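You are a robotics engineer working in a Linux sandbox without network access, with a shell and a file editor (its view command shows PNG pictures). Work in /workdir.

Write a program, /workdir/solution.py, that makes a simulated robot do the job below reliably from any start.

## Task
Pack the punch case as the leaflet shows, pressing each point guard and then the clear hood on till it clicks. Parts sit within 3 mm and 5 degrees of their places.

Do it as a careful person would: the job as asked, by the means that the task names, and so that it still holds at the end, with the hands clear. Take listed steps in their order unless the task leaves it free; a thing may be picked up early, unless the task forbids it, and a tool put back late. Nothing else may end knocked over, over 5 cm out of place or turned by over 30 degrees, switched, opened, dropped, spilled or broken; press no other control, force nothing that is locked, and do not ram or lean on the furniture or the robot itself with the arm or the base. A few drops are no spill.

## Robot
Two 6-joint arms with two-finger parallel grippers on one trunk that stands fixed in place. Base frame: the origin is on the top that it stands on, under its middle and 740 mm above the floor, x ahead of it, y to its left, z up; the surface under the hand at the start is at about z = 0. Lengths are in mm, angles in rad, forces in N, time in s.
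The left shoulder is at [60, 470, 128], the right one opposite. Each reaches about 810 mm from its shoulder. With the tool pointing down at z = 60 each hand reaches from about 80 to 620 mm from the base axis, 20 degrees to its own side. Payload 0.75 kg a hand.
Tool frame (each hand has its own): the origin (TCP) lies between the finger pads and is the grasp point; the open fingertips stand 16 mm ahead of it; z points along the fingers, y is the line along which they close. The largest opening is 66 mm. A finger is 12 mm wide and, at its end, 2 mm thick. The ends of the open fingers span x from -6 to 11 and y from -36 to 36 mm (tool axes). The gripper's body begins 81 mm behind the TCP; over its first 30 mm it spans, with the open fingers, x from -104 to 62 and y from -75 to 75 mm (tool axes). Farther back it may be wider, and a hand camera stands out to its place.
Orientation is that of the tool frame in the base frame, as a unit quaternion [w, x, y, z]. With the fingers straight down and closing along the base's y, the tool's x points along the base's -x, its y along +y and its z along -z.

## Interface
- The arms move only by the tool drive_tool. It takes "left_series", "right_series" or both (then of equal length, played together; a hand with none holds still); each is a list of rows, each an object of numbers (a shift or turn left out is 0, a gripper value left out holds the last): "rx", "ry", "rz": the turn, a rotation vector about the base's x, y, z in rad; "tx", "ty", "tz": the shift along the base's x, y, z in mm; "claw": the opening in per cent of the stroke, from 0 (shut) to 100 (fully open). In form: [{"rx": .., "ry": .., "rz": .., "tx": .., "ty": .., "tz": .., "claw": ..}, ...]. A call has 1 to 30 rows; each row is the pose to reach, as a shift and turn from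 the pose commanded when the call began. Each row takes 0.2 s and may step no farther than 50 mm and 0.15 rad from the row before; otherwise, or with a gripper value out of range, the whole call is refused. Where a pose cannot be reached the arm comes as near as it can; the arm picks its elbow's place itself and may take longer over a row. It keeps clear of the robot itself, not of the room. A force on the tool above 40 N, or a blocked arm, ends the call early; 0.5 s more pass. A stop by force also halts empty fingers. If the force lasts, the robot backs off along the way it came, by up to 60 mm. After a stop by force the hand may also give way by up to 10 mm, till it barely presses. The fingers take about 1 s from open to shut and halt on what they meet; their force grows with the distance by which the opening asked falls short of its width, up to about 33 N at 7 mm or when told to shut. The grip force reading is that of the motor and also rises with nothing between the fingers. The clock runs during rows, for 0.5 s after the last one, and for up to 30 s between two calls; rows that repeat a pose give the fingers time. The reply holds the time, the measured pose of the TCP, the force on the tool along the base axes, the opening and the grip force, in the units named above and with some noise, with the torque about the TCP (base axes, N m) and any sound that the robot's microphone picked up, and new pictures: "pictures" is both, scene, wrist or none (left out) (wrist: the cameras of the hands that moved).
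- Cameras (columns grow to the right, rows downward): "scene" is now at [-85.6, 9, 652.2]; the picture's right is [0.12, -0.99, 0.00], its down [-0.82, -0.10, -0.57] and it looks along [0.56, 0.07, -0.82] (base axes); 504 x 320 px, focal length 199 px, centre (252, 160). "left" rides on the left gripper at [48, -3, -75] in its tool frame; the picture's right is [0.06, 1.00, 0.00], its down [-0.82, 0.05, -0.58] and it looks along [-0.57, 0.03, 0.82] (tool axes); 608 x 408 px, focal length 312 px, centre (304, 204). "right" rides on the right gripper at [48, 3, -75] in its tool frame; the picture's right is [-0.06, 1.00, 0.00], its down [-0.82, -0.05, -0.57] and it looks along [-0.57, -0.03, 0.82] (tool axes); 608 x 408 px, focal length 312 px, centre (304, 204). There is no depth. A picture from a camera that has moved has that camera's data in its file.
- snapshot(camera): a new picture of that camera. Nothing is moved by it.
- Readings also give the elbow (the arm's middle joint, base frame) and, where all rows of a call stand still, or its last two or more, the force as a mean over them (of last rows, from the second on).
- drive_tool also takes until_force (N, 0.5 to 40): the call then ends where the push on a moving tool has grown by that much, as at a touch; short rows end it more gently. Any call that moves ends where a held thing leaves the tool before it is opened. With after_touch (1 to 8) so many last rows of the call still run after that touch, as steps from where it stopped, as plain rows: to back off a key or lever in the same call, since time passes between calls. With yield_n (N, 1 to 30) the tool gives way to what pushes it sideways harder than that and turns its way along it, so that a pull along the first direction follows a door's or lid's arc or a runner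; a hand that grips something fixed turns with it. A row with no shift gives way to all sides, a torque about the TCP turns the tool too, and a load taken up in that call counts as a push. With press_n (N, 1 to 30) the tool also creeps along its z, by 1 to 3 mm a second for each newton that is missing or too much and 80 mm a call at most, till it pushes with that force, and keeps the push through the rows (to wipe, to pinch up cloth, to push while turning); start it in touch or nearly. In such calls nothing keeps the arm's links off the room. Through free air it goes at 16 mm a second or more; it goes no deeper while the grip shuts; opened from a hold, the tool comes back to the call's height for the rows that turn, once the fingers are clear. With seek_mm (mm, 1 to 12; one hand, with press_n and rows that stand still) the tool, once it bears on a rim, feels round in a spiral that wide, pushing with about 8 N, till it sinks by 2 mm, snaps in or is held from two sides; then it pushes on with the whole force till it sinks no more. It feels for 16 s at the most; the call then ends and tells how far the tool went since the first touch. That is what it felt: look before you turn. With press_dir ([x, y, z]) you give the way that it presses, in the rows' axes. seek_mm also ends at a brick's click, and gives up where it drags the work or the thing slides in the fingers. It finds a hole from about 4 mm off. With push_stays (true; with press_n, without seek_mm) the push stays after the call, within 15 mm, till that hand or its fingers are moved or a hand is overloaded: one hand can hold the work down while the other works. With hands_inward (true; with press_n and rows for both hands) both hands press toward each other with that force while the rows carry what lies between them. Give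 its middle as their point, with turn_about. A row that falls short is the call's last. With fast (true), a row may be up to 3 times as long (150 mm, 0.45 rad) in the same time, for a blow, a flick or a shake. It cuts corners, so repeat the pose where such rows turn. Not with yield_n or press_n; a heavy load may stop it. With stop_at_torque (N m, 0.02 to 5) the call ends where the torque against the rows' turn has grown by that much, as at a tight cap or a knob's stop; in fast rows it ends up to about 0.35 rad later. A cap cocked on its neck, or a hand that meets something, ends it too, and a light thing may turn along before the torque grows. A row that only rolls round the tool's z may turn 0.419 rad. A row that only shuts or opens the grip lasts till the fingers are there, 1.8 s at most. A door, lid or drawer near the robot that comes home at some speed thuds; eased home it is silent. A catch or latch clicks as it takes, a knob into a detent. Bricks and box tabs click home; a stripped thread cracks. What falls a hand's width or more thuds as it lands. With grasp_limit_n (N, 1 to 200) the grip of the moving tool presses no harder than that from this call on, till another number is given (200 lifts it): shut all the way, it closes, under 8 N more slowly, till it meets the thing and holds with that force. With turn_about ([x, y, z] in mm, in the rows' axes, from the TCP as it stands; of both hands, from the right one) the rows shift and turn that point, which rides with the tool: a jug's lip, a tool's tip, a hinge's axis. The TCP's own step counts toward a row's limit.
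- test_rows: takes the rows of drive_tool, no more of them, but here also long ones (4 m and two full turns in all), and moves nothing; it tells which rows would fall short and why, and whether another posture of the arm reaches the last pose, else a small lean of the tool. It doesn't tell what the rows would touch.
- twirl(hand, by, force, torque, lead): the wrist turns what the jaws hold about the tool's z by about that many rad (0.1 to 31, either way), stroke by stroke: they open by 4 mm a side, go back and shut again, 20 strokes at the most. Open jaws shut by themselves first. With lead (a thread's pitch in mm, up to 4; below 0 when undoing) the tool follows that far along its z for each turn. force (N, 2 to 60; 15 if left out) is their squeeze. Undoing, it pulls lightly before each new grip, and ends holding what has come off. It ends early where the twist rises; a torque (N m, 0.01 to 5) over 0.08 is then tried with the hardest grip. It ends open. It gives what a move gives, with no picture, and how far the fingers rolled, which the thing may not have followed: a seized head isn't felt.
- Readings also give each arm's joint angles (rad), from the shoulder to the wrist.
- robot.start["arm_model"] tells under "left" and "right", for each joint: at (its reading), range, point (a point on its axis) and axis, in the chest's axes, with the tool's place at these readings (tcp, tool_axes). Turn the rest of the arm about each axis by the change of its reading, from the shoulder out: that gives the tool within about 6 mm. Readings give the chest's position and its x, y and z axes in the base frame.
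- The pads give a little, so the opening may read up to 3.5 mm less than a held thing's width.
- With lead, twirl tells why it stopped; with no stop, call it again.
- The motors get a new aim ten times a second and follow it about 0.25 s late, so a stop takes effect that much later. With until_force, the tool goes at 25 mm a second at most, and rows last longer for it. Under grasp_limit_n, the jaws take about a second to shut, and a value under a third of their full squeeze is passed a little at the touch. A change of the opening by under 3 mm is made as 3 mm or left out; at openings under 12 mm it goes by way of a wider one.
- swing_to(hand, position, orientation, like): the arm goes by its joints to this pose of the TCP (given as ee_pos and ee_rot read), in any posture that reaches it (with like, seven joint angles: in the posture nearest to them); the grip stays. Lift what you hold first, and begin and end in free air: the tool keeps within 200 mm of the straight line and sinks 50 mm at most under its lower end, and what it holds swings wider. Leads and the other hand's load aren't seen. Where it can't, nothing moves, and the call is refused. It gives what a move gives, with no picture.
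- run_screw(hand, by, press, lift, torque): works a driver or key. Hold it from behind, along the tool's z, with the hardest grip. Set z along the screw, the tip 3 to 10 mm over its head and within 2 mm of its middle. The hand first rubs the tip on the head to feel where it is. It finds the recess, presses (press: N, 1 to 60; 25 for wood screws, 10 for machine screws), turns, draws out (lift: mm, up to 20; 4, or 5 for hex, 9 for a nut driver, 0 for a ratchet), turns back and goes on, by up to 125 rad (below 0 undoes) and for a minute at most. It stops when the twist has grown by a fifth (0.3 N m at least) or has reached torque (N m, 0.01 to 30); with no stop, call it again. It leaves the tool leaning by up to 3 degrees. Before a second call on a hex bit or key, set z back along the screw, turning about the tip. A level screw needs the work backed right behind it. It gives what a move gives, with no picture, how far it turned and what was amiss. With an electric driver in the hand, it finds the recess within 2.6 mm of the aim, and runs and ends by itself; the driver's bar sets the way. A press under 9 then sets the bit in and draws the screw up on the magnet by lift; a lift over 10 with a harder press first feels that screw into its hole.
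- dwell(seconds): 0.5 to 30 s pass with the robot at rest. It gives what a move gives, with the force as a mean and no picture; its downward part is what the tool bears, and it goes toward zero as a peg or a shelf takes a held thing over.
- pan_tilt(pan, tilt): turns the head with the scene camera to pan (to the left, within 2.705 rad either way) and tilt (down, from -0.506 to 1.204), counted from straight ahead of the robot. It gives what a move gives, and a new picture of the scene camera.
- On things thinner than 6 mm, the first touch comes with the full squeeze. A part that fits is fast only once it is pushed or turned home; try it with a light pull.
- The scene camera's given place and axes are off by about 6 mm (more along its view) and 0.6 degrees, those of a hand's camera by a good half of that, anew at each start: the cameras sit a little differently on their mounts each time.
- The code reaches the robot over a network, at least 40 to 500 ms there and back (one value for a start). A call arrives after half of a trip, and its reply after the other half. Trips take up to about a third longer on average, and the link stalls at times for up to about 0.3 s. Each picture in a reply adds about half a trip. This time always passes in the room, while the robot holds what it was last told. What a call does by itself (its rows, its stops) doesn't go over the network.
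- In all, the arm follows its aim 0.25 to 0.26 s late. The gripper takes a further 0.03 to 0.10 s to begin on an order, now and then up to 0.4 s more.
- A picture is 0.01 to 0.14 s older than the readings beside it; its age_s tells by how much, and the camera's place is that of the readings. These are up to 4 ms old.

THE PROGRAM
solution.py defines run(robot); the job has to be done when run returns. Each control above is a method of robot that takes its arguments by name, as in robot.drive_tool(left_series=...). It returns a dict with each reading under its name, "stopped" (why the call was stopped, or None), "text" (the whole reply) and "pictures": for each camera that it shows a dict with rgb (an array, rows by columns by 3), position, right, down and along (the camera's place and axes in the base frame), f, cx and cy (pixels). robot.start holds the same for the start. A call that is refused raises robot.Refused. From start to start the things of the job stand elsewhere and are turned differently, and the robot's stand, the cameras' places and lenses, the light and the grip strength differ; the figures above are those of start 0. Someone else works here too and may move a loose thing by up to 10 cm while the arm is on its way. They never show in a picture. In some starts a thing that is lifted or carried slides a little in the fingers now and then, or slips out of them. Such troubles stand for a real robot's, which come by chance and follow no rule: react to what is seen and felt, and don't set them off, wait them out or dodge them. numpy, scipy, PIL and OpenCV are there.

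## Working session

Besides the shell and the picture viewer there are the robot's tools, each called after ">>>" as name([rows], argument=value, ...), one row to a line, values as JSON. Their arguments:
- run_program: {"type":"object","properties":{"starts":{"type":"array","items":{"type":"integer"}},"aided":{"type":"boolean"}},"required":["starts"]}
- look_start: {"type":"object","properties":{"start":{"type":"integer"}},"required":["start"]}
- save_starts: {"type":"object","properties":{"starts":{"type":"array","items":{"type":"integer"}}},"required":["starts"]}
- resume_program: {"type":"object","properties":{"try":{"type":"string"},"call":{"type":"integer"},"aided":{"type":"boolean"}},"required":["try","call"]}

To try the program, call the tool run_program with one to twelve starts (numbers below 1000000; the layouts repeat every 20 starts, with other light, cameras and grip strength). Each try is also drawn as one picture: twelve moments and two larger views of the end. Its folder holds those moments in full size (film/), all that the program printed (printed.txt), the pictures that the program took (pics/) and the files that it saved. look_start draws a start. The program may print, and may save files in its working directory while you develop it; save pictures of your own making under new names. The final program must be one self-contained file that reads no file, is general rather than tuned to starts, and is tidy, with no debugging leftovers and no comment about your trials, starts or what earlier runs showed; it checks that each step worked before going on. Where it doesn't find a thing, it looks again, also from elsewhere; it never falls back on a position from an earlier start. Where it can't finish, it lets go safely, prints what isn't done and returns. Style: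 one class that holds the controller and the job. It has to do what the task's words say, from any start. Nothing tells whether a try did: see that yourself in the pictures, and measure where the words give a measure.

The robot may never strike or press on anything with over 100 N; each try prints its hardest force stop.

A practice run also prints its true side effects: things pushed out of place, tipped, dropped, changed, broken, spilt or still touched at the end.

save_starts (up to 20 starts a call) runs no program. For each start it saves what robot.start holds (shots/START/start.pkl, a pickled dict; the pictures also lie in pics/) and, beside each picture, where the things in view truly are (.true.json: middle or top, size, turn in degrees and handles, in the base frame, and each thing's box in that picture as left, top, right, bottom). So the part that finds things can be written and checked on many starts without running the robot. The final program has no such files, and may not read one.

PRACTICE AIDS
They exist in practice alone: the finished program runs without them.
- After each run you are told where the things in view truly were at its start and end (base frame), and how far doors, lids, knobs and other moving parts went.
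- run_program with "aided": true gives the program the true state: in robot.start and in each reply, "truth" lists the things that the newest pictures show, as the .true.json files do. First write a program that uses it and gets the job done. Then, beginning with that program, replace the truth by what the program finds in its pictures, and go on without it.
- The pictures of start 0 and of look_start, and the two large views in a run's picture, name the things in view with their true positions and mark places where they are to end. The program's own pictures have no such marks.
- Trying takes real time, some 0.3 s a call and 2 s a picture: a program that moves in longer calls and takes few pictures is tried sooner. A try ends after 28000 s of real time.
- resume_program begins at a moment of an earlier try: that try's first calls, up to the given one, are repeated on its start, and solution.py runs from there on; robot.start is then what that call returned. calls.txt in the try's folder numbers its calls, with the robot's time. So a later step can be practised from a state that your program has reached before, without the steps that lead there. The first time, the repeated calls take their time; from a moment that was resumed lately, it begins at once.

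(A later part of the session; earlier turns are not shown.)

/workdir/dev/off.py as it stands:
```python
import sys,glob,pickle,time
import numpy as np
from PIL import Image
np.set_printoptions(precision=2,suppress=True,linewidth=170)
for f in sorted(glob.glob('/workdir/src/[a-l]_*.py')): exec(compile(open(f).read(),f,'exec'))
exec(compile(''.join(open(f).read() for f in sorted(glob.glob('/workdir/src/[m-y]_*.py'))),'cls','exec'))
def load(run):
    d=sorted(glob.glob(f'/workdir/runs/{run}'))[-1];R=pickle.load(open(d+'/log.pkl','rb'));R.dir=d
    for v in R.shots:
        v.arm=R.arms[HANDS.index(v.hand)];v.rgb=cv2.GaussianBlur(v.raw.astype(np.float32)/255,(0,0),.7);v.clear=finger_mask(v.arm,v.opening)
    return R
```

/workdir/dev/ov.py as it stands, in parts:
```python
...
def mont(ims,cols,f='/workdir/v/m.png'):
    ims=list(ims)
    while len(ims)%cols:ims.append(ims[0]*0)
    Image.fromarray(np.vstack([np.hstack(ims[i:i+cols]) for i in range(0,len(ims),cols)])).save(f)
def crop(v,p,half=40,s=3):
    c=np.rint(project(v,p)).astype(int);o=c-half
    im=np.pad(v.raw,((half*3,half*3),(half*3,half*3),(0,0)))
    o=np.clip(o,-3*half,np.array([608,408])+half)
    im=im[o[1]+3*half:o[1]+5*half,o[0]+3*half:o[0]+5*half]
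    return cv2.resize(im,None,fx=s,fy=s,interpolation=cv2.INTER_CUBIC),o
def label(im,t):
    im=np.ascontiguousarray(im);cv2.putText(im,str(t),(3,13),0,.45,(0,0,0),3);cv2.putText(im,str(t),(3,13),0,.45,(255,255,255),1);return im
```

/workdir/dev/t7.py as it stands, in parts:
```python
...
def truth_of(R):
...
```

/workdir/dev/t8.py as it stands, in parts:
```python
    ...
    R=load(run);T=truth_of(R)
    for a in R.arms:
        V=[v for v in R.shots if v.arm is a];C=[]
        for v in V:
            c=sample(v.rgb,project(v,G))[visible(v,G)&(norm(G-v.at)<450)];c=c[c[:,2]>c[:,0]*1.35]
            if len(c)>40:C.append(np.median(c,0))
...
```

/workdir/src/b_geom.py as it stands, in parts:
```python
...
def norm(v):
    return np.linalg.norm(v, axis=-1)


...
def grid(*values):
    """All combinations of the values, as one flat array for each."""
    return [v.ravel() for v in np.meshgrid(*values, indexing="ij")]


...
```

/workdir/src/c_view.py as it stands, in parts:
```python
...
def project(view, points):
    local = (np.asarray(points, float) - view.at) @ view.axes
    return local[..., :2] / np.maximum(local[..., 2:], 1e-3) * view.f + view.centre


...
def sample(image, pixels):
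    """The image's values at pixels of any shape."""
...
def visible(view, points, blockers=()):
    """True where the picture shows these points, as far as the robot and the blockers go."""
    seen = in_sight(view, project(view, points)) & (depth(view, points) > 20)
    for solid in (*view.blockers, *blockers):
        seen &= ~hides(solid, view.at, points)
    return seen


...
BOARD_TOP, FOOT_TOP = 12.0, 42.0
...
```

```bash
cd /workdir && cat truth.txt | head -150
```

```text
--- 0
   case foot              [290.0, 10.0, 27.0] [220.0, 58.0, 30.0] yaw -90.0 tilt 0 [12.0, 42.0] 
   clear case hood        [395.0, 10.0, 53.0] [213.0, 51.0, 81.0] yaw -90.0 tilt 0 [12.0, 93.0] 
   green point guard      [324.0, -263.0, 24.0] [20.0, 20.0, 23.0] yaw -16.0 tilt 0 [12.0, 35.0] 
   green point guard      [328.0, -179.0, 24.0] [20.0, 20.0, 23.0] yaw 23.0 tilt 0 [12.0, 35.0] 
   large order punch      [393.0, 242.0, 47.0] [20.0, 20.0, 70.0] yaw -75.0 tilt 0 [12.0, 82.0] 
   large order punch      [407.0, 166.0, 47.0] [20.0, 20.0, 70.0] yaw 115.0 tilt 0 [12.0, 82.0] 
   medium order punch     [264.0, 263.0, 48.0] [17.0, 17.0, 70.0] yaw -90.0 tilt 0 [13.0, 83.0] 
   medium order punch     [316.0, 167.0, 48.0] [17.0, 17.0, 70.0] yaw -90.0 tilt 0 [13.0, 83.0] 
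   punch case board       [310.0, 10.0, 11.0] [580.0, 260.0, 22.0] yaw -90.0 tilt 0 [0.0, 22.0] 
   punch case leaflet     [575.0, 10.0, 133.0] [420.0, 193.0, 265.0] yaw -90.0 tilt 0 [0.0, 265.0] 
   red point guard        [154.0, -38.0, 7.0] [14.0, 14.0, 23.0] yaw 150.0 tilt 90 [-1.0, 15.0] 
   silica gel canister    [463.0, -103.0, 20.0] [22.0, 22.0, 48.0] yaw -157.0 tilt 61 [-2.0, 43.0] 
   small order punch      [264.0, 167.0, 48.0] [14.0, 14.0, 70.0] yaw -90.0 tilt 0 [13.0, 83.0] 
   small order punch      [316.0, 215.0, 48.0] [14.0, 14.0, 70.0] yaw -90.0 tilt 0 [13.0, 83.0] 
   yellow point guard     [162.0, -142.0, 8.0] [17.0, 17.0, 23.0] yaw -9.0 tilt 90 [0.0, 17.0] 
   yellow point guard     [398.0, -166.0, 20.0] [17.0, 17.0, 23.0] yaw -96.0 tilt 90 [12.0, 29.0] 
--- 1
   case foot              [190.0, 10.0, 27.0] [220.0, 58.0, 30.0] yaw -90.0 tilt 0 [12.0, 42.0] 
   clear case hood        [295.0, 10.0, 53.0] [213.0, 51.0, 81.0] yaw -90.0 tilt 0 [12.0, 93.0] 
   green point guard      [249.0, -272.0, 24.0] [20.0, 20.0, 23.0] yaw 18.0 tilt 0 [12.0, 35.0] 
   green point guard      [286.0, -125.0, 24.0] [20.0, 20.0, 23.0] yaw 107.0 tilt 0 [12.0, 35.0] 
   large order punch      [231.0, 292.0, 47.0] [20.0, 20.0, 70.0] yaw -93.0 tilt 0 [12.0, 82.0] 
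   large order punch      [338.0, 183.0, 47.0] [20.0, 20.0, 70.0] yaw -39.0 tilt 0 [12.0, 82.0] 
   medium order punch     [164.0, 263.0, 48.0] [17.0, 17.0, 70.0] yaw -90.0 tilt 0 [13.0, 83.0] 
   medium order punch     [216.0, 167.0, 48.0] [17.0, 17.0, 70.0] yaw -90.0 tilt 0 [13.0, 83.0] 
   punch case leaflet     [468.0, -7.0, 133.0] [420.0, 193.0, 265.0] yaw -90.0 tilt 0 [0.0, 265.0] 
   red point guard        [93.0, -342.0, 7.0] [14.0, 14.0, 23.0] yaw -101.0 tilt 90 [-2.0, 16.0] 
   red point guard        [129.0, 138.0, 19.0] [14.0, 14.0, 23.0] yaw 15.0 tilt 90 [12.0, 26.0] 
   silica gel canister    [335.0, -147.0, 36.0] [22.0, 22.0, 48.0] yaw -65.0 tilt 0 [12.0, 60.0] 
   small order punch      [164.0, 167.0, 48.0] [14.0, 14.0, 70.0] yaw -90.0 tilt 0 [13.0, 83.0] 
   small order punch      [216.0, 215.0, 48.0] [14.0, 14.0, 70.0] yaw -90.0 tilt 0 [13.0, 83.0] 
   yellow point guard     [99.0, -210.0, 20.0] [17.0, 17.0, 23.0] yaw 152.0 tilt 90 [12.0, 29.0] 
   yellow point guard     [217.0, -164.0, 20.0] [17.0, 17.0, 23.0] yaw 17.0 tilt 90 [12.0, 29.0] 
--- 2
   case foot              [290.0, 10.0, 27.0] [220.0, 58.0, 30.0] yaw -90.0 tilt 0 [12.0, 42.0] 
   clear case hood        [395.0, 10.0, 53.0] [213.0, 51.0, 81.0] yaw -90.0 tilt 0 [12.0, 93.0] 
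   green point guard      [344.0, -61.0, 24.0] [20.0, 20.0, 23.0] yaw -105.0 tilt 0 [12.0, 35.0] 
   green point guard      [362.0, -255.0, 24.0] [20.0, 20.0, 23.0] yaw -56.0 tilt 0 [12.0, 35.0] 
   large order punch      [375.0, 285.0, 47.0] [20.0, 20.0, 70.0] yaw -121.0 tilt 0 [12.0, 82.0] 
   large order punch      [406.0, 221.0, 47.0] [20.0, 20.0, 70.0] yaw 109.0 tilt 0 [12.0, 82.0] 
   medium order punch     [264.0, 263.0, 48.0] [17.0, 17.0, 70.0] yaw -90.0 tilt 0 [13.0, 83.0] 
   medium order punch     [316.0, 167.0, 48.0] [17.0, 17.0, 70.0] yaw -90.0 tilt 0 [13.0, 83.0] 
   punch case board       [310.0, 10.0, 11.0] [580.0, 260.0, 22.0] yaw -90.0 tilt 0 [0.0, 22.0] 
   red point guard        [195.0, -177.0, 19.0] [14.0, 14.0, 23.0] yaw -167.0 tilt 90 [12.0, 26.0] 
   red point guard        [252.0, -297.0, 7.0] [14.0, 14.0, 23.0] yaw -55.0 tilt 90 [-3.0, 16.0] 
   silica gel canister    [429.0, -177.0, 36.0] [22.0, 22.0, 48.0] yaw 142.0 tilt 0 [12.0, 60.0] 
   small order punch      [264.0, 167.0, 48.0] [14.0, 14.0, 70.0] yaw -90.0 tilt 0 [13.0, 83.0] 
   small order punch      [316.0, 215.0, 48.0] [14.0, 14.0, 70.0] yaw -90.0 tilt 0 [13.0, 83.0] 
   yellow point guard     [207.0, 73.0, 20.0] [17.0, 17.0, 23.0] yaw -78.0 tilt 90 [12.0, 29.0] 
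   yellow point guard     [357.0, -201.0, 20.0] [17.0, 17.0, 23.0] yaw 136.0 tilt 90 [12.0, 29.0] 
--- 3
   case foot              [290.0, 60.0, 27.0] [220.0, 58.0, 30.0] yaw -90.0 tilt 0 [12.0, 42.0] 
   clear case hood        [395.0, 60.0, 53.0] [213.0, 51.0, 81.0] yaw -90.0 tilt 0 [12.0, 93.0] 
   green point guard      [412.0, -247.0, 10.0] [20.0, 20.0, 23.0] yaw 1.0 tilt 90 [-1.0, 21.0] 
   green point guard      [431.0, -132.0, 24.0] [20.0, 20.0, 23.0] yaw 48.0 tilt 0 [12.0, 35.0] 
   large order punch      [358.0, 331.0, 47.0] [20.0, 20.0, 70.0] yaw 100.0 tilt 0 [12.0, 82.0] 
   large order punch      [375.0, 214.0, 47.0] [20.0, 20.0, 70.0] yaw -51.0 tilt 0 [12.0, 82.0] 
   medium order punch     [264.0, 313.0, 48.0] [17.0, 17.0, 70.0] yaw -90.0 tilt 0 [13.0, 83.0] 
   medium order punch     [316.0, 217.0, 48.0] [17.0, 17.0, 70.0] yaw -90.0 tilt 0 [13.0, 83.0] 
   punch case board       [310.0, 60.0, 11.0] [580.0, 260.0, 22.0] yaw -90.0 tilt 0 [0.0, 22.0] 
   red point guard        [212.0, 12.0, 19.0] [14.0, 14.0, 23.0] yaw -177.0 tilt 90 [11.0, 27.0] 
   red point guard        [235.0, -29.0, 19.0] [14.0, 14.0, 23.0] yaw -124.0 tilt 90 [9.0, 28.0] 
   silica gel canister    [463.0, -76.0, 20.0] [22.0, 22.0, 48.0] yaw 108.0 tilt 61 [-4.0, 45.0] 
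   small order punch      [264.0, 217.0, 48.0] [14.0, 14.0, 70.0] yaw -90.0 tilt 0 [13.0, 83.0] 
   small order punch      [316.0, 265.0, 48.0] [14.0, 14.0, 70.0] yaw -90.0 tilt 0 [13.0, 83.0] 
   yellow point guard     [208.0, -239.0, 8.0] [17.0, 17.0, 23.0] yaw 0.0 tilt 90 [0.0, 17.0] 
   yellow point guard     [458.0, 84.0, 8.0] [17.0, 17.0, 23.0] yaw -67.0 tilt 90 [-3.0, 20.0] 
--- 4
   case foot              [190.0, 10.0, 27.0] [220.0, 58.0, 30.0] yaw -90.0 tilt 0 [12.0, 42.0] 
   clear case hood        [295.0, 10.0, 53.0] [213.0, 51.0, 81.0] yaw -90.0 tilt 0 [12.0, 93.0] 
   green point guard      [171.0, -203.0, 24.0] [20.0, 20.0, 23.0] yaw 95.0 tilt 0 [12.0, 35.0] 
   green point guard      [329.0, -227.0, 24.0] [20.0, 20.0, 23.0] yaw 81.0 tilt 0 [12.0, 35.0] 
   large order punch      [250.0, 269.0, 47.0] [20.0, 20.0, 70.0] yaw 111.0 tilt 0 [12.0, 82.0] 
   large order punch      [353.0, 141.0, 35.0] [20.0, 20.0, 70.0] yaw 158.0 tilt 0 [0.0, 70.0] 
   medium order punch     [164.0, 263.0, 48.0] [17.0, 17.0, 70.0] yaw -90.0 tilt 0 [13.0, 83.0] 
   medium order punch     [216.0, 167.0, 48.0] [17.0, 17.0, 70.0] yaw -90.0 tilt 0 [13.0, 83.0] 
   punch case leaflet     [475.0, 10.0, 133.0] [420.0, 193.0, 265.0] yaw -90.0 tilt 0 [0.0, 265.0] 
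   red point guard        [52.0, -116.0, 7.0] [14.0, 14.0, 23.0] yaw 93.0 tilt 90 [0.0, 14.0] 
   red point guard        [91.0, -45.0, 19.0] [14.0, 14.0, 23.0] yaw -10.0 tilt 90 [12.0, 26.0] 
   silica gel canister    [224.0, -188.0, 36.0] [22.0, 22.0, 48.0] yaw 58.0 tilt 0 [12.0, 60.0] 
   small order punch      [164.0, 167.0, 48.0] [14.0, 14.0, 70.0] yaw -90.0 tilt 0 [13.0, 83.0] 
   small order punch      [216.0, 215.0, 48.0] [14.0, 14.0, 70.0] yaw -90.0 tilt 0 [13.0, 83.0] 
   yellow point guard     [98.0, -200.0, 20.0] [17.0, 17.0, 23.0] yaw -108.0 tilt 90 [12.0, 29.0] 
   yellow point guard     [265.0, -155.0, 20.0] [17.0, 17.0, 23.0] yaw -12.0 tilt 90 [12.0, 29.0] 
--- 5
   case foot              [290.0, 10.0, 27.0] [220.0, 58.0, 30.0] yaw -90.0 tilt 0 [12.0, 42.0] 
   clear case hood        [412.0, 34.0, 38.0] [213.0, 51.0, 81.0] yaw 94.0 tilt 90 [12.0, 63.0] 
   green point guard      [280.0, -212.0, 24.0] [20.0, 20.0, 23.0] yaw -17.0 tilt 0 [12.0, 35.0] 
   green point guard      [337.0, -298.0, 10.0] [20.0, 20.0, 23.0] yaw 174.0 tilt 90 [-4.0, 24.0] 
   large order punch      [264.0, 215.0, 48.0] [20.0, 20.0, 70.0] yaw -90.0 tilt 0 [13.0, 83.0] 
   large order punch      [272.0, 345.0, 10.0] [20.0, 20.0, 70.0] yaw 178.0 tilt 90 [-2.0, 22.0] 
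   medium order punch     [264.0, 263.0, 48.0] [17.0, 17.0, 70.0] yaw -90.0 tilt 0 [13.0, 83.0] 
   medium order punch     [316.0, 167.0, 48.0] [17.0, 17.0, 70.0] yaw -90.0 tilt 0 [13.0, 83.0] 
   punch case board       [310.0, 10.0, 11.0] [580.0, 260.0, 22.0] yaw -90.0 tilt 0 [0.0, 22.0] 
   punch case leaflet     [575.0, 10.0, 133.0] [420.0, 193.0, 265.0] yaw -90.0 tilt 0 [0.0, 265.0] 
   silica gel canister    [463.0, -195.0, 20.0] [22.0, 22.0, 48.0] yaw 23.0 tilt 61 [-2.0, 43.0] 
   small order punch      [264.0, 167.0, 48.0] [14.0, 14.0, 70.0] yaw -90.0 tilt 0 [13.0, 83.0] 
   small order punch      [316.0, 215.0, 48.0] [14.0, 14.0, 70.0] yaw -90.0 tilt 0 [13.0, 83.0] 
   yellow point guard     [154.0, -39.0, 8.0] [17.0, 17.0, 23.0] yaw -37.0 tilt 90 [0.0, 17.0] 
   yellow point guard     [323.0, -184.0, 20.0] [17.0, 17.0, 23.0] yaw 164.0 tilt 90 [10.0, 30.0] 
--- 6
   case foot              [190.0, -40.0, 27.0] [220.0, 58.0, 30.0] yaw -90.0 tilt 0 [12.0, 42.0] 
   clear case hood        [323.0, 178.0, 38.0] [213.0, 51.0, 81.0] yaw 93.0 tilt 90 [12.0, 63.0] 
   green point guard      [234.0, -321.0, 24.0] [20.0, 20.0, 23.0] yaw 101.0 tilt 0 [12.0, 35.0] 
   green point guard      [261.0, 11.0, 24.0] [20.0, 20.0, 23.0] yaw 12.0 tilt 0 [12.0, 35.0] 
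   large order punch      [200.0, 260.0, 35.0] [20.0, 20.0, 70.0] yaw 119.0 tilt 0 [0.0, 70.0] 
   large order punch      [328.0, 4.0, 47.0] [20.0, 20.0, 70.0] yaw -50.0 tilt 0 [12.0, 82.0] 
   medium order punch     [164.0, 213.0, 48.0] [17.0, 17.0, 70.0] yaw -90.0 tilt 0 [13.0, 83.0] 
   medium order punch     [216.0, 117.0, 48.0] [17.0, 17.0, 70.0] yaw -90.0 tilt 0 [13.0, 83.0] 
   punch case board       [210.0, -40.0, 11.0] [580.0, 260.0, 22.0] yaw -90.0 tilt 0 [0.0, 22.0] 
   punch case leaflet     [475.0, -40.0, 133.0] [420.0, 193.0, 265.0] yaw -90.0 tilt 0 [0.0, 265.0] 
   red point guard        [102.0, -146.0, 19.0] [14.0, 14.0, 23.0] yaw 162.0 tilt 90 [12.0, 26.0] 
   silica gel canister    [321.0, -63.0, 36.0] [22.0, 22.0, 48.0] yaw 162.0 tilt 0 [12.0, 60.0] 
   small order punch      [164.0, 117.0, 48.0] [14.0, 14.0, 70.0] yaw -90.0 tilt 0 [13.0, 83.0] 
   small order punch      [216.0, 165.0, 48.0] [14.0, 14.0, 70.0] yaw -90.0 tilt 0 [13.0, 83.0] 
   yellow point guard     [57.0, -130.0, 8.0] [17.0, 17.0, 23.0] yaw -136.0 tilt 90 [0.0, 17.0] 
   yellow point guard     [263.0, -143.0, 20.0] [17.0, 17.0, 23.0] yaw -153.0 tilt 90 [12.0, 29.0] 
--- 7
   case foot              [290.0, 10.0, 27.0] [220.0, 58.0, 30.0] yaw -90.0 tilt 0 [12.0, 42.0] 
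   clear case hood        [423.0, 128.0, 38.0] [213.0, 51.0, 81.0] yaw -98.0 tilt 90 [12.0, 63.0] 
   green point guard      [300.0, -250.0, 24.0] [20.0, 20.0, 23.0] yaw -90.0 tilt 0 [12.0, 35.0] 
   green point guard      [355.0, -52.0, 24.0] [20.0, 20.0, 23.0] yaw 43.0 tilt 0 [12.0, 35.0] 
   large order punch      [317.0, 346.0, 10.0] [20.0, 20.0, 70.0] yaw -179.0 tilt 90 [-2.0, 22.0] 
   large order punch      [352.0, 213.0, 47.0] [20.0, 20.0, 70.0] yaw 127.0 tilt 0 [12.0, 82.0] 
   medium order punch     [264.0, 263.0, 48.0] [17.0, 17.0, 70.0] yaw -90.0 tilt 0 [13.0, 83.0] 
   medium order punch     [316.0, 167.0, 48.0] [17.0, 17.0, 70.0] yaw -90.0 tilt 0 [13.0, 83.0] 
   punch case board       [310.0, 10.0, 11.0] [580.0, 260.0, 22.0] yaw -90.0 tilt 0 [0.0, 22.0] 
   red point guard        [155.0, 54.0, 7.0] [14.0, 14.0, 23.0] yaw -165.0 tilt 90 [0.0, 14.0] 
   red point guard        [186.0, -258.0, 19.0] [14.0, 14.0, 23.0] yaw 120.0 tilt 90 [11.0, 27.0] 
   silica gel canister    [424.0, -63.0, 36.0] [22.0, 22.0, 48.0] yaw -109.0 tilt 0 [12.0, 60.0] 
   small order punch      [264.0, 167.0, 48.0] [14.0, 14.0, 70.0] yaw -90.0 tilt 0 [13.0, 83.0] 
   small order punch      [316.0, 215.0, 48.0] [14.0, 14.0, 70.0] yaw -90.0 tilt 0 [13.0, 83.0] 
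   yellow point guard     [237.0, -183.0, 20.0] [17.0, 17.0, 23.0] yaw -150.0 tilt 90 [10.0, 31.0] 
   yellow point guard     [469.0, -113.0, 8.0] [17.0, 17.0, 23.0] yaw 8.0 tilt 90 [-3.0, 20.0] 
--- 8
   case foot              [290.0, 10.0, 27.0] [220.0, 58.0, 30.0] yaw -90.0 tilt 0 [12.0, 42.0] 
   clear case hood        [395.0, 10.0, 53.0] [213.0, 51.0, 81.0] yaw -90.0 tilt 0 [12.0, 93.0] 
   green point guard      [293.0, -207.0, 24.0] [20.0, 20.0, 23.0] yaw 105.0 tilt 0 [12.0, 35.0] 
   green point guard      [383.0, -233.0, 24.0] [20.0, 20.0, 23.0] yaw 77.0 tilt 0 [12.0, 35.0] 
   large order punch      [269.0, 341.0, 10.0] [20.0, 20.0, 70.0] yaw -178.0 tilt 90 [-4.0, 24.0] 
   large order punch      [377.0, 197.0, 47.0] [20.0, 20.0, 70.0] yaw 74.0 tilt 0 [12.0, 82.0] 
   medium order punch     [264.0, 263.0, 48.0] [17.0, 17.0, 70.0] yaw -90.0 tilt 0 [13.0, 83.0] 
   medium order punch     [316.0, 167.0, 48.0] [17.0, 17.0, 70.0] yaw -90.0 tilt 0 [13.0, 83.0] 
   punch case board       [310.0, 10.0, 11.0] [580.0, 260.0, 22.0] yaw -90.0 tilt 0 [0.0, 22.0] 
   red point guard        [162.0, -143.0, 7.0] [14.0, 14.0, 23.0] yaw 44.0 tilt 90 [0.0, 14.0] 
   red point guard        [188.0, -28.0, 19.0] [14.0, 14.0, 23.0] yaw 119.0 tilt 90 [12.0, 26.0] 
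   silica gel canister    [436.0, 143.0, 36.0] [22.0, 22.0, 48.0] yaw -97.0 tilt 0 [12.0, 60.0] 
   small order punch      [264.0, 167.0, 48.0] [14.0, 14.0, 70.0] yaw -90.0 tilt 0 [13.0, 83.0] 
   small order punch      [316.0, 215.0, 48.0] [14.0, 14.0, 70.0] yaw -90.0 tilt 0 [13.0, 83.0] 
```

View /workdir/start0/pics/000_left.png

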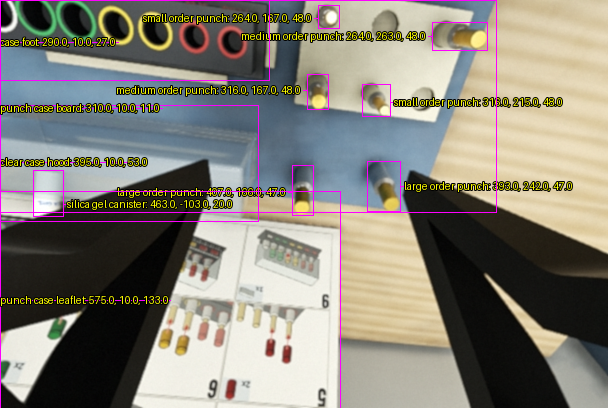

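```bash
cd /workdir && sed -i 's/c\[:,0\]\*1.35/c[:,0]*1.1/' dev/t8.py && cd dev && python3 t8.py
```

```text
1 l [101. 132. 163.] sd lum 0.05 sd chroma [0.01 0.01] |1 r [101. 133. 167.] sd lum 0.06 sd chroma [0.01 0.01]
15 l [ 99. 123. 143.] sd lum 0.07 sd chroma [0.01 0.01] |15 r [108. 129. 152.] sd lum 0.04 sd chroma [0.01 0.  ]
9 l [132. 150. 165.] sd lum 0.09 sd chroma [0.02 0.01] |9 r [116. 138. 160.] sd lum 0.05 sd chroma [0.01 0.01]
0 l [122. 148. 166.] sd lum 0.07 sd chroma [0.01 0.01] |0 r [133. 146. 159.] sd lum 0.04 sd chroma [0.01 0.01]
11 l [ 96. 116. 129.] sd lum 0.06 sd chroma [0.01 0.01] |11 r [110. 126. 136.] sd lum 0.06 sd chroma [0.01 0.  ]
13 l [124. 145. 162.] sd lum 0.10 sd chroma [0.01 0.01] |13 r [137. 160. 177.] sd lum 0.10 sd chroma [0.   0.01]
14 l [129. 144. 151.] sd lum 0.08 sd chroma [0.01 0.01] |14 r [129. 153. 169.] sd lum 0.13 sd chroma [0.01 0.01]
18 l [120. 139. 154.] sd lum 0.06 sd chroma [0.01 0.01] |18 r [123. 147. 166.] sd lum 0.05 sd chroma [0.01 0.  ]
3 l [149. 168. 179.] sd lum 0.11 sd chroma [0.02 0.02] |3 r [143. 169. 184.] sd lum 0.05 sd chroma [0.   0.01]
8 l [107. 130. 148.] sd lum 0.07 sd chroma [0.01 0.01] |8 r [110. 132. 145.] sd lum 0.09 sd chroma [0.01 0.01]
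```

View /workdir/v/m.png

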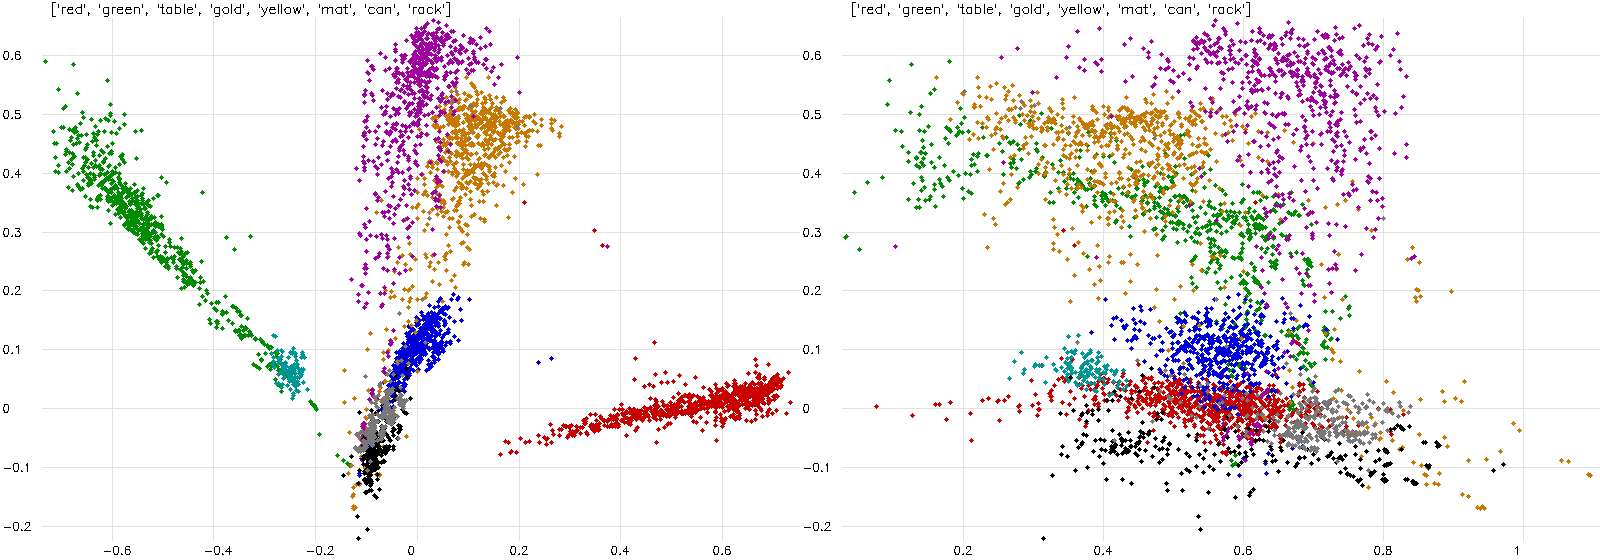

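```bash
cd /workdir && cat dev/plot.py; tail -n +150 truth.txt | grep -v "small order\|medium order\|case board" | cut -c1-120 | awk '{$1=$1};1' | sed 's/point guard/g/; s/order punch/p/; s/\.0//g; s/\[[0-9]*, [0-9]*, [0-9]*\] yaw/yaw/' | tr '\n' ';' | sed 's/--- /\n/g'
```

```text
import numpy as np,cv2
from PIL import Image
COL=[(200,0,0),(0,140,0),(0,0,220),(200,120,0),(160,0,160),(0,150,150),(0,0,0),(120,120,120)]
def plot(series,title='',w=600,h=330,line=True):
    im=np.full((h,w,3),255,np.uint8);X=np.concatenate([s[0] for s in series]);Y=np.concatenate([s[1] for s in series])
    x0,x1,y0,y1=np.nanmin(X),np.nanmax(X)+1e-9,np.nanmin(Y),np.nanmax(Y)+1e-9
    fx=lambda x:45+(x-x0)/(x1-x0)*(w-55);fy=lambda y:h-22-(y-y0)/(y1-y0)*(h-42)
    def ticks(a,b):
        s=10**np.floor(np.log10((b-a)/5));s*=[k for k in(1,2,5,10) if (b-a)/(s*k)<=9][0];return np.arange(np.ceil(a/s)*s,b,s)
    for t in ticks(x0,x1):cv2.line(im,(int(fx(t)),18),(int(fx(t)),h-20),(225,)*3);cv2.putText(im,'%g'%round(t,6),(int(fx(t))-10,h-6),0,.38,(0,0,0))
    for t in ticks(y0,y1):cv2.line(im,(42,int(fy(t))),(w,int(fy(t))),(225,)*3);cv2.putText(im,'%g'%round(t,6),(2,int(fy(t))+4),0,.38,(0,0,0))
    for (x,y),c in zip(series,COL*3):
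        P=np.c_[fx(np.asarray(x,float)),fy(np.asarray(y,float))];P=np.rint(P[np.isfinite(P).all(1)]).astype(np.int32)
        if line:cv2.polylines(im,[P],False,c,1,cv2.LINE_AA)
        for p in P:cv2.circle(im,tuple(p),2,c,-1)
    cv2.putText(im,title,(50,13),0,.45,(0,0,0));return im
def show(ims,cols,f='/workdir/v/m.png'):
    ims=list(ims)
    while len(ims)%cols:ims.append(ims[0]*0)
    Image.fromarray(np.vstack([np.hstack(ims[i:i+cols]) for i in range(0,len(ims),cols)])).save(f)
yellow g [221, 17, 20] yaw -145 tilt 90 [12, 29];yellow g [346, -49, 20] yaw -109 tilt 90 [12, 29];
9;case foot [190, 10, 27] yaw -90 tilt 0 [12, 42];clear case hood [279, 88, 38] yaw -92 tilt 90 [12, 63];green g [158, -148, 24] yaw -15 tilt 0 [12, 35];green g [254, -125, 24] yaw 70 tilt 0 [12, 35];large p [164, 215, 48] yaw -90 tilt 0 [13, 83];large p [223, 292, 47] yaw 135 tilt 0 [12, 82];punch case leaflet [475, 10, 133] yaw -90 tilt 0 [0, 265];red g [84, 38, 19] yaw 85 tilt 90 [11, 27];red g [108, -155, 19] yaw 75 tilt 90 [11, 27];silica gel canister [192, -202, 36] yaw -122 tilt 0 [12, 60];yellow g [136, -19, 20] yaw 7 tilt 90 [10, 30];yellow g [370, -125, 13] yaw 23 tilt 133 [-2, 28];
10;case foot [290, -40, 27] yaw -90 tilt 0 [12, 42];clear case hood [395, -40, 53] yaw -90 tilt 0 [12, 93];green g [322, -302, 24] yaw -11 tilt 0 [12, 35];green g [439, -180, 24] yaw -75 tilt 0 [12, 35];large p [250, 292, 10] yaw -1 tilt 90 [-2, 22];large p [397, 149, 47] yaw -34 tilt 0 [12, 82];punch case leaflet [576, -42, 133] yaw -90 tilt 0 [0, 265];red g [215, -212, 19] yaw 97 tilt 90 [12, 26];silica gel canister [427, -254, 36] yaw 70 tilt 0 [12, 60];yellow g [159, -226, 8] yaw -109 tilt 90 [0, 17];yellow g [346, -54, 20] yaw 142 tilt 90 [12, 29];
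11;case foot [290, 10, 27] yaw -90 tilt 0 [12, 42];clear case hood [377, 117, 38] yaw -91 tilt 90 [12, 63];green g [306, -200, 24] yaw -178 tilt 0 [12, 35];green g [456, -282, 10] yaw -113 tilt 90 [-2, 21];large p [267, 351, 10] yaw -180 tilt 90 [-4, 24];large p [439, 178, 47] yaw -80 tilt 0 [12, 82];red g [157, -267, 7] yaw -148 tilt 90 [0, 14];red g [207, 77, 19] yaw 168 tilt 90 [12, 26];silica gel canister [424, -129, 36] yaw -143 tilt 0 [12, 60];yellow g [235, -41, 20] yaw 161 tilt 90 [12, 29];yellow g [400, -19, 20] yaw -139 tilt 90 [12, 29];
12;case foot [190, -40, 27] yaw -90 tilt 0 [12, 42];clear case hood [295, -40, 53] yaw -90 tilt 0 [12, 93];green g [183, -218, 24] yaw -4 tilt 0 [12, 35];green g [301, -294, 24] yaw -2 tilt 0 [12, 35];large p [200, 242, 47] yaw -166 tilt 0 [12, 82];large p [251, 125, 47] yaw -90 tilt 0 [12, 82];punch case leaflet [457, -73, 133] yaw -92 tilt 0 [0, 265];red g [39, -274, 7] yaw -31 tilt 90 [-3, 17];red g [61, -204, 7] yaw 91 tilt 90 [0, 14];silica gel canister [293, -207, 36] yaw -75 tilt 0 [12, 60];yellow g [55, -115, 8] yaw 55 tilt 90 [0, 17];yellow g [288, -252, 20] yaw -148 tilt 90 [12, 29];
13;case foot [190, 10, 27] yaw -90 tilt 0 [12, 42];clear case hood [295, 10, 53] yaw -90 tilt 0 [12, 93];green g [254, -256, 24] yaw -82 tilt 0 [12, 35];green g [353, -103, 12] yaw 94 tilt 0 [0, 23];large p [243, 311, 35] yaw -71 tilt 0 [0, 70];large p [269, 210, 47] yaw 3 tilt 0 [12, 82];punch case leaflet [476, 13, 133] yaw -90 tilt 0 [0, 265];red g [60, 109, 7] yaw -116 tilt 90 [-1, 15];red g [100, -115, 19] yaw 115 tilt 90 [12, 26];silica gel canister [180, -132, 36] yaw 157 tilt 0 [12, 60];yellow g [121, -85, 20] yaw 169 tilt 90 [12, 29];yellow g [258, -164, 20] yaw -166 tilt 90 [12, 29];
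14;case foot [290, 10, 27] yaw -90 tilt 0 [12, 42];clear case hood [395, -46, 38] yaw -99 tilt 90 [12, 63];green g [249, -248, 24] yaw 89 tilt 0 [12, 35];green g [328, -184, 24] yaw -118 tilt 0 [12, 35];large p [365, 342, 10] yaw 2 tilt 90 [-2, 22];large p [382, 164, 47] yaw -118 tilt 0 [12, 82];red g [153, -253, 7] yaw -179 tilt 90 [0, 14];red g [216, -48, 19] yaw -164 tilt 90 [12, 26];silica gel canister [281, -136, 36] yaw 113 tilt 0 [12, 60];yellow g [193, -93, 20] yaw -140 tilt 90 [12, 29];yellow g [433, -195, 20] yaw 134 tilt 90 [12, 29];
15;case foot [340, 10, 27] yaw -90 tilt 0 [12, 42];clear case hood [462, -49, 38] yaw 80 tilt 90 [12, 63];green g [391, -172, 24] yaw -172 tilt 0 [12, 35];green g [406, -321, 12] yaw 147 tilt 180 [0, 23];large p [314, 215, 48] yaw -90 tilt 0 [13, 83];large p [402, 250, 47] yaw 21 tilt 0 [12, 82];red g [233, -276, 19] yaw 107 tilt 90 [12, 26];red g [289, 72, 19] yaw 115 tilt 90 [12, 26];silica gel canister [501, -199, 24] yaw -68 tilt 0 [0, 48];yellow g [266, 34, 20] yaw 132 tilt 90 [12, 29];yellow g [461, -208, 20] yaw 134 tilt 90 [12, 29];
16;case foot [290, -40, 27] yaw -90 tilt 0 [12, 42];clear case hood [395, -40, 53] yaw -90 tilt 0 [12, 93];green g [263, -205, 24] yaw 57 tilt 0 [12, 35];green g [330, -302, 24] yaw 146 tilt 0 [12, 35];large p [302, 244, 47] yaw -100 tilt 0 [12, 82];large p [403, 106, 47] yaw -119 tilt 0 [12, 82];punch case leaflet [563, -100, 133] yaw -89 tilt 0 [0, 265];red g [147, -103, 7] yaw 71 tilt 90 [0, 14];silica gel canister [303, -207, 36] yaw -80 tilt 0 [12, 60];yellow g [164, 15, 8] yaw 150 tilt 90 [0, 17];yellow g [352, -250, 20] yaw -112 tilt 90 [12, 29];
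17;case foot [290, -40, 27] yaw -90 tilt 0 [12, 42];clear case hood [414, 36, 38] yaw 94 tilt 90 [12, 63];green g [348, -317, 24] yaw -88 tilt 0 [12, 35];green g [452, -191, 12] yaw 161 tilt 0 [0, 23];large p [264, 165, 48] yaw -90 tilt 0 [13, 83];large p [384, 235, 47] yaw 93 tilt 0 [12, 82];punch case leaflet [575, -40, 133] yaw -90 tilt 0 [0, 265];silica gel canister [407, -246, 36] yaw -176 tilt 0 [12, 60];yellow g [182, -185, 20] yaw -150 tilt 90 [12, 29];yellow g [332, -250, 20] yaw -105 tilt 90 [12, 29];
18;case foot [290, 10, 27] yaw -90 tilt 0 [12, 42];clear case hood [395, 10, 53] yaw -90 tilt 0 [12, 93];green g [321, -198, 24] yaw -127 tilt 0 [12, 35];green g [389, -246, 24] yaw 110 tilt 0 [12, 35];large p [264, 215, 48] yaw -90 tilt 0 [13, 83];large p [366, 342, 10] yaw 179 tilt 90 [-2, 22];red g [201, 146, 19] yaw 124 tilt 90 [12, 26];red g [207, -193, 19] yaw 148 tilt 90 [12, 26];silica gel canister [401, -205, 36] yaw -63 tilt 0 [12, 60];yellow g [198, -44, 20] yaw 130 tilt 90 [12, 29];yellow g [456, -28, 8] yaw -168 tilt 90 [0, 17];
19;case foot [340, -40, 27] yaw -90 tilt 0 [12, 42];clear case hood [476, 2, 38] yaw -91 tilt 90 [12, 63];green g [384, -178, 24] yaw -5 tilt 0 [12, 35];green g [479, -283, 24] yaw -48 tilt 0 [12, 35];large p [417, 239, 47] yaw 129 tilt 0 [12, 82];large p [465, 172, 47] yaw -42 tilt 0 [12, 82];red g [269, 113, 19] yaw 60 tilt 90 [12, 26];red g [285, -45, 19] yaw 30 tilt 90 [12, 26];silica gel canister [429, -164, 36] yaw 131 tilt 0 [12, 60];yellow g [197, -309, 8] yaw 15 tilt 90 [0, 17];yellow g [394, -105, 20] yaw 37 tilt 90 [12, 29];
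```

```bash
cd /workdir/dev && cat > t9.py <<'E'
from t7 import *
R=load(sys.argv[1]);mont([label(R.shots[int(k)].raw[::-1,::-1],k) for k in sys.argv[2:]],2)
E
python3 t9.py 011_start3 0 3 10 13
```

```text
(no output)
```

View /workdir/v/m.png

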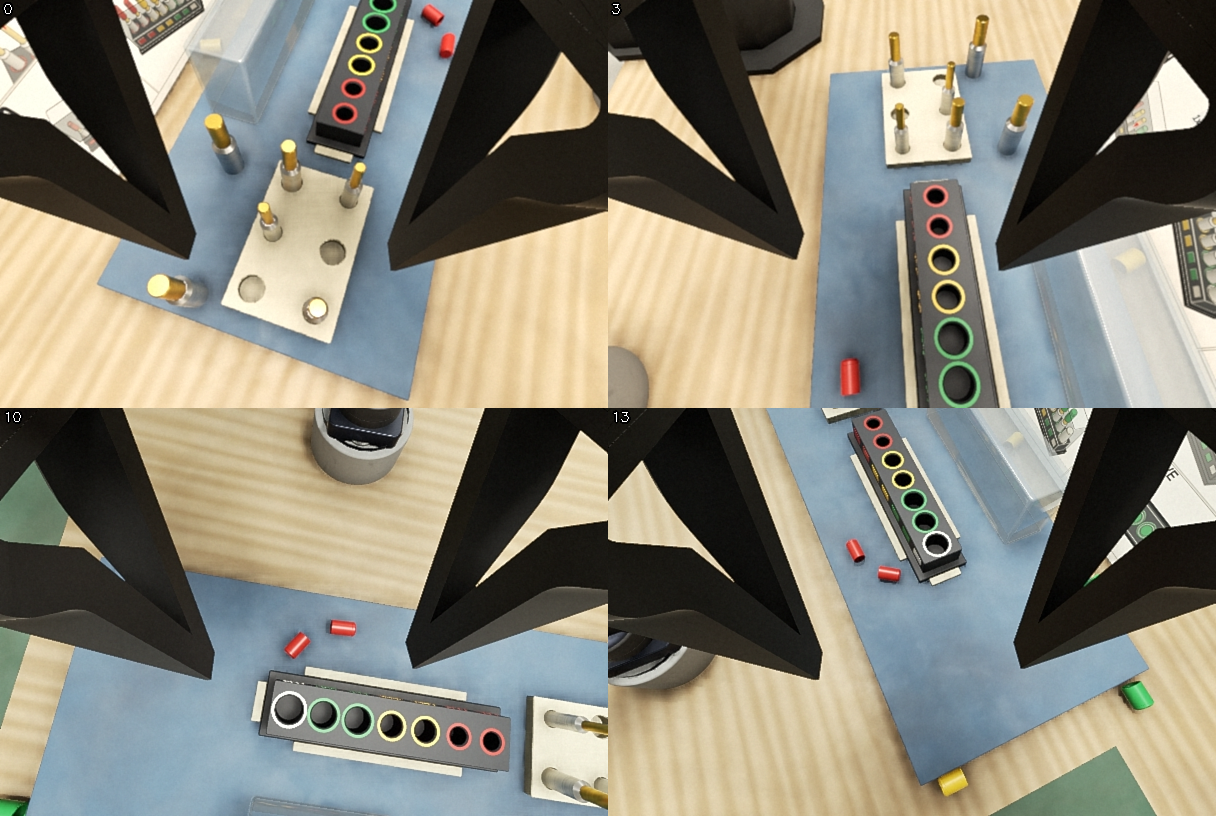

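```bash
cd /workdir/dev && python3 t7.py canister guard >/dev/null; cat > t10.py <<'E'
from t7 import *
RUNS=[r.split('/')[-1] for r in sorted(glob.glob('/workdir/runs/01[01]_*'))]
rows=[]
for run in RUNS:
    R=load(run);T=truth_of(R)
    t=[t for t in T if 'canister' in t.name][0]
    V=sorted([v for v in R.shots if visible(v,t.c+np.array([[0,0,0],[0,0,20],[15,0,0],[-15,0,0],[0,15,0],[0,-15,0]])).all()],key=lambda v:norm(v.at-t.c))
    for v in (V+R.shots)[:4]:rows.append(label(crop(v,t.c,42,2)[0][::-1,::-1],(run[9:],int(norm(v.at-t.c)),len(V))))
mont(rows,8)
E
python3 t10.py
```

```text
(no output)
```

View /workdir/v/m.png

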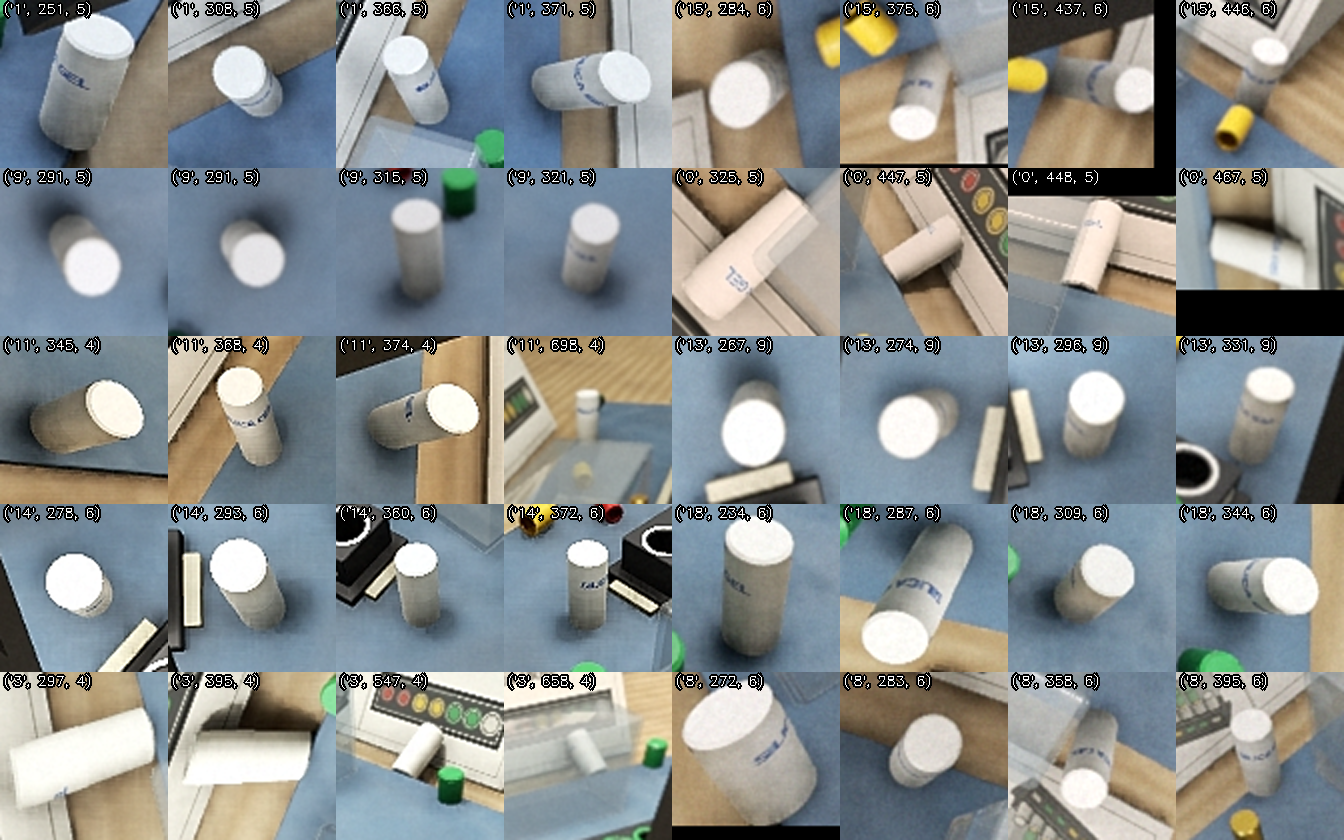

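```bash
cd /workdir && cat > src/e_parts.py <<'E'


# ---------------------------------------------------------------- colours

RED, YELLOW, GREEN, WHITE = range(4)
BOARD_COLOUR = np.array([0.33, 0.44, 0.56])
# Sums of red, green and blue that are greater inside a thing of each colour than round it.
TINTS = np.array([[1, -1, 0], [0.5, 0.5, -1], [-0.5, 1, -0.5], [0, 0, 0]], np.float32)


def board_colour(view):
    """The board's colour in a picture; None if too little of it shows."""
    points = np.stack(grid(np.r_[-100:-45:9, 50:145:12], np.arange(-280, 285, 12.0), [BOARD_TOP]), -1)
    rgb = sample(view.rgb, project(view, points))[visible(view, points)]
    rgb = rgb[rgb[:, 2] > 1.08 * rgb[:, 0]]
    return np.median(rgb, 0) if len(rgb) > 25 else None


def balanced(view, pixels):
    return sample(view.rgb, pixels) * view.arm.gain


def shares(rgb):
    """How surely each of these balanced colours is red, yellow or gold, green, and white."""
    r, g, b = np.moveaxis(rgb, -1, 0)
    most = np.maximum(np.maximum(r, g), b)
    u, v = (r - g) / (most + 0.05), (g - b) / (most + 0.05)
    red = np.minimum((u - 0.12) / 0.25, (0.35 - v) / 0.15)
    yellow = np.minimum((v - 0.2) / 0.15, (u + 0.25) / 0.1)
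    green = np.minimum((-u - 0.24) / 0.15, (v - 0.08) / 0.15)
    white = np.minimum(np.minimum((0.15 - np.abs(v + 0.04)) / 0.06, (0.16 - np.abs(u + 0.05)) / 0.05), (most - 0.2) / 0.1)
    return np.clip(np.stack([red, yellow, green, white], -1), 0, 1)


def solids_of(thing):
    return []
E
cd dev && python3 - <<'E'
import re
s=open('off.py').read()
s=s.replace("    return R","""    for a in R.arms:
        if not hasattr(a,'gain'):a.gain=(BOARD_COLOUR/np.median([c for c in (board_colour(v) for v in R.shots if v.arm is a) if c is not None],0)).astype(np.float32)
    return R
RUNS=[r.split('/')[-1] for r in sorted(glob.glob('/workdir/runs/01[01]_*'))]""")
open('off.py','w').write(s)
E
cat > t11.py <<'E'
from t7 import *
import warnings;warnings.simplefilter('ignore')
x,y=np.arange(-100,260,2.5),np.arange(-330,331,2.5);ims=[]
for run in RUNS:
    R=load(run);T=truth_of(R);h=[t for t in T if 'hood' in t.name][0]
    for z in(93,63):
        P=np.stack(grid(x,y,[z]),-1);B=[]
        for v in R.shots:
            c=balanced(v,project(v,P));B.append(np.where(visible(v,P),c[:,2],np.nan))
        b=np.nanpercentile(B,30,axis=0) if 0 else np.nanmean(B,0)
        im=np.uint8(np.clip((np.nan_to_num(b)-.3)*450,0,255)).reshape(len(x),len(y))[::-1,::-1]
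        ims.append(label(np.dstack([im]*3),(run[9:],z,h.tilt)))
mont(ims,4)
E
python3 t11.py
```

```text
(no output)
```

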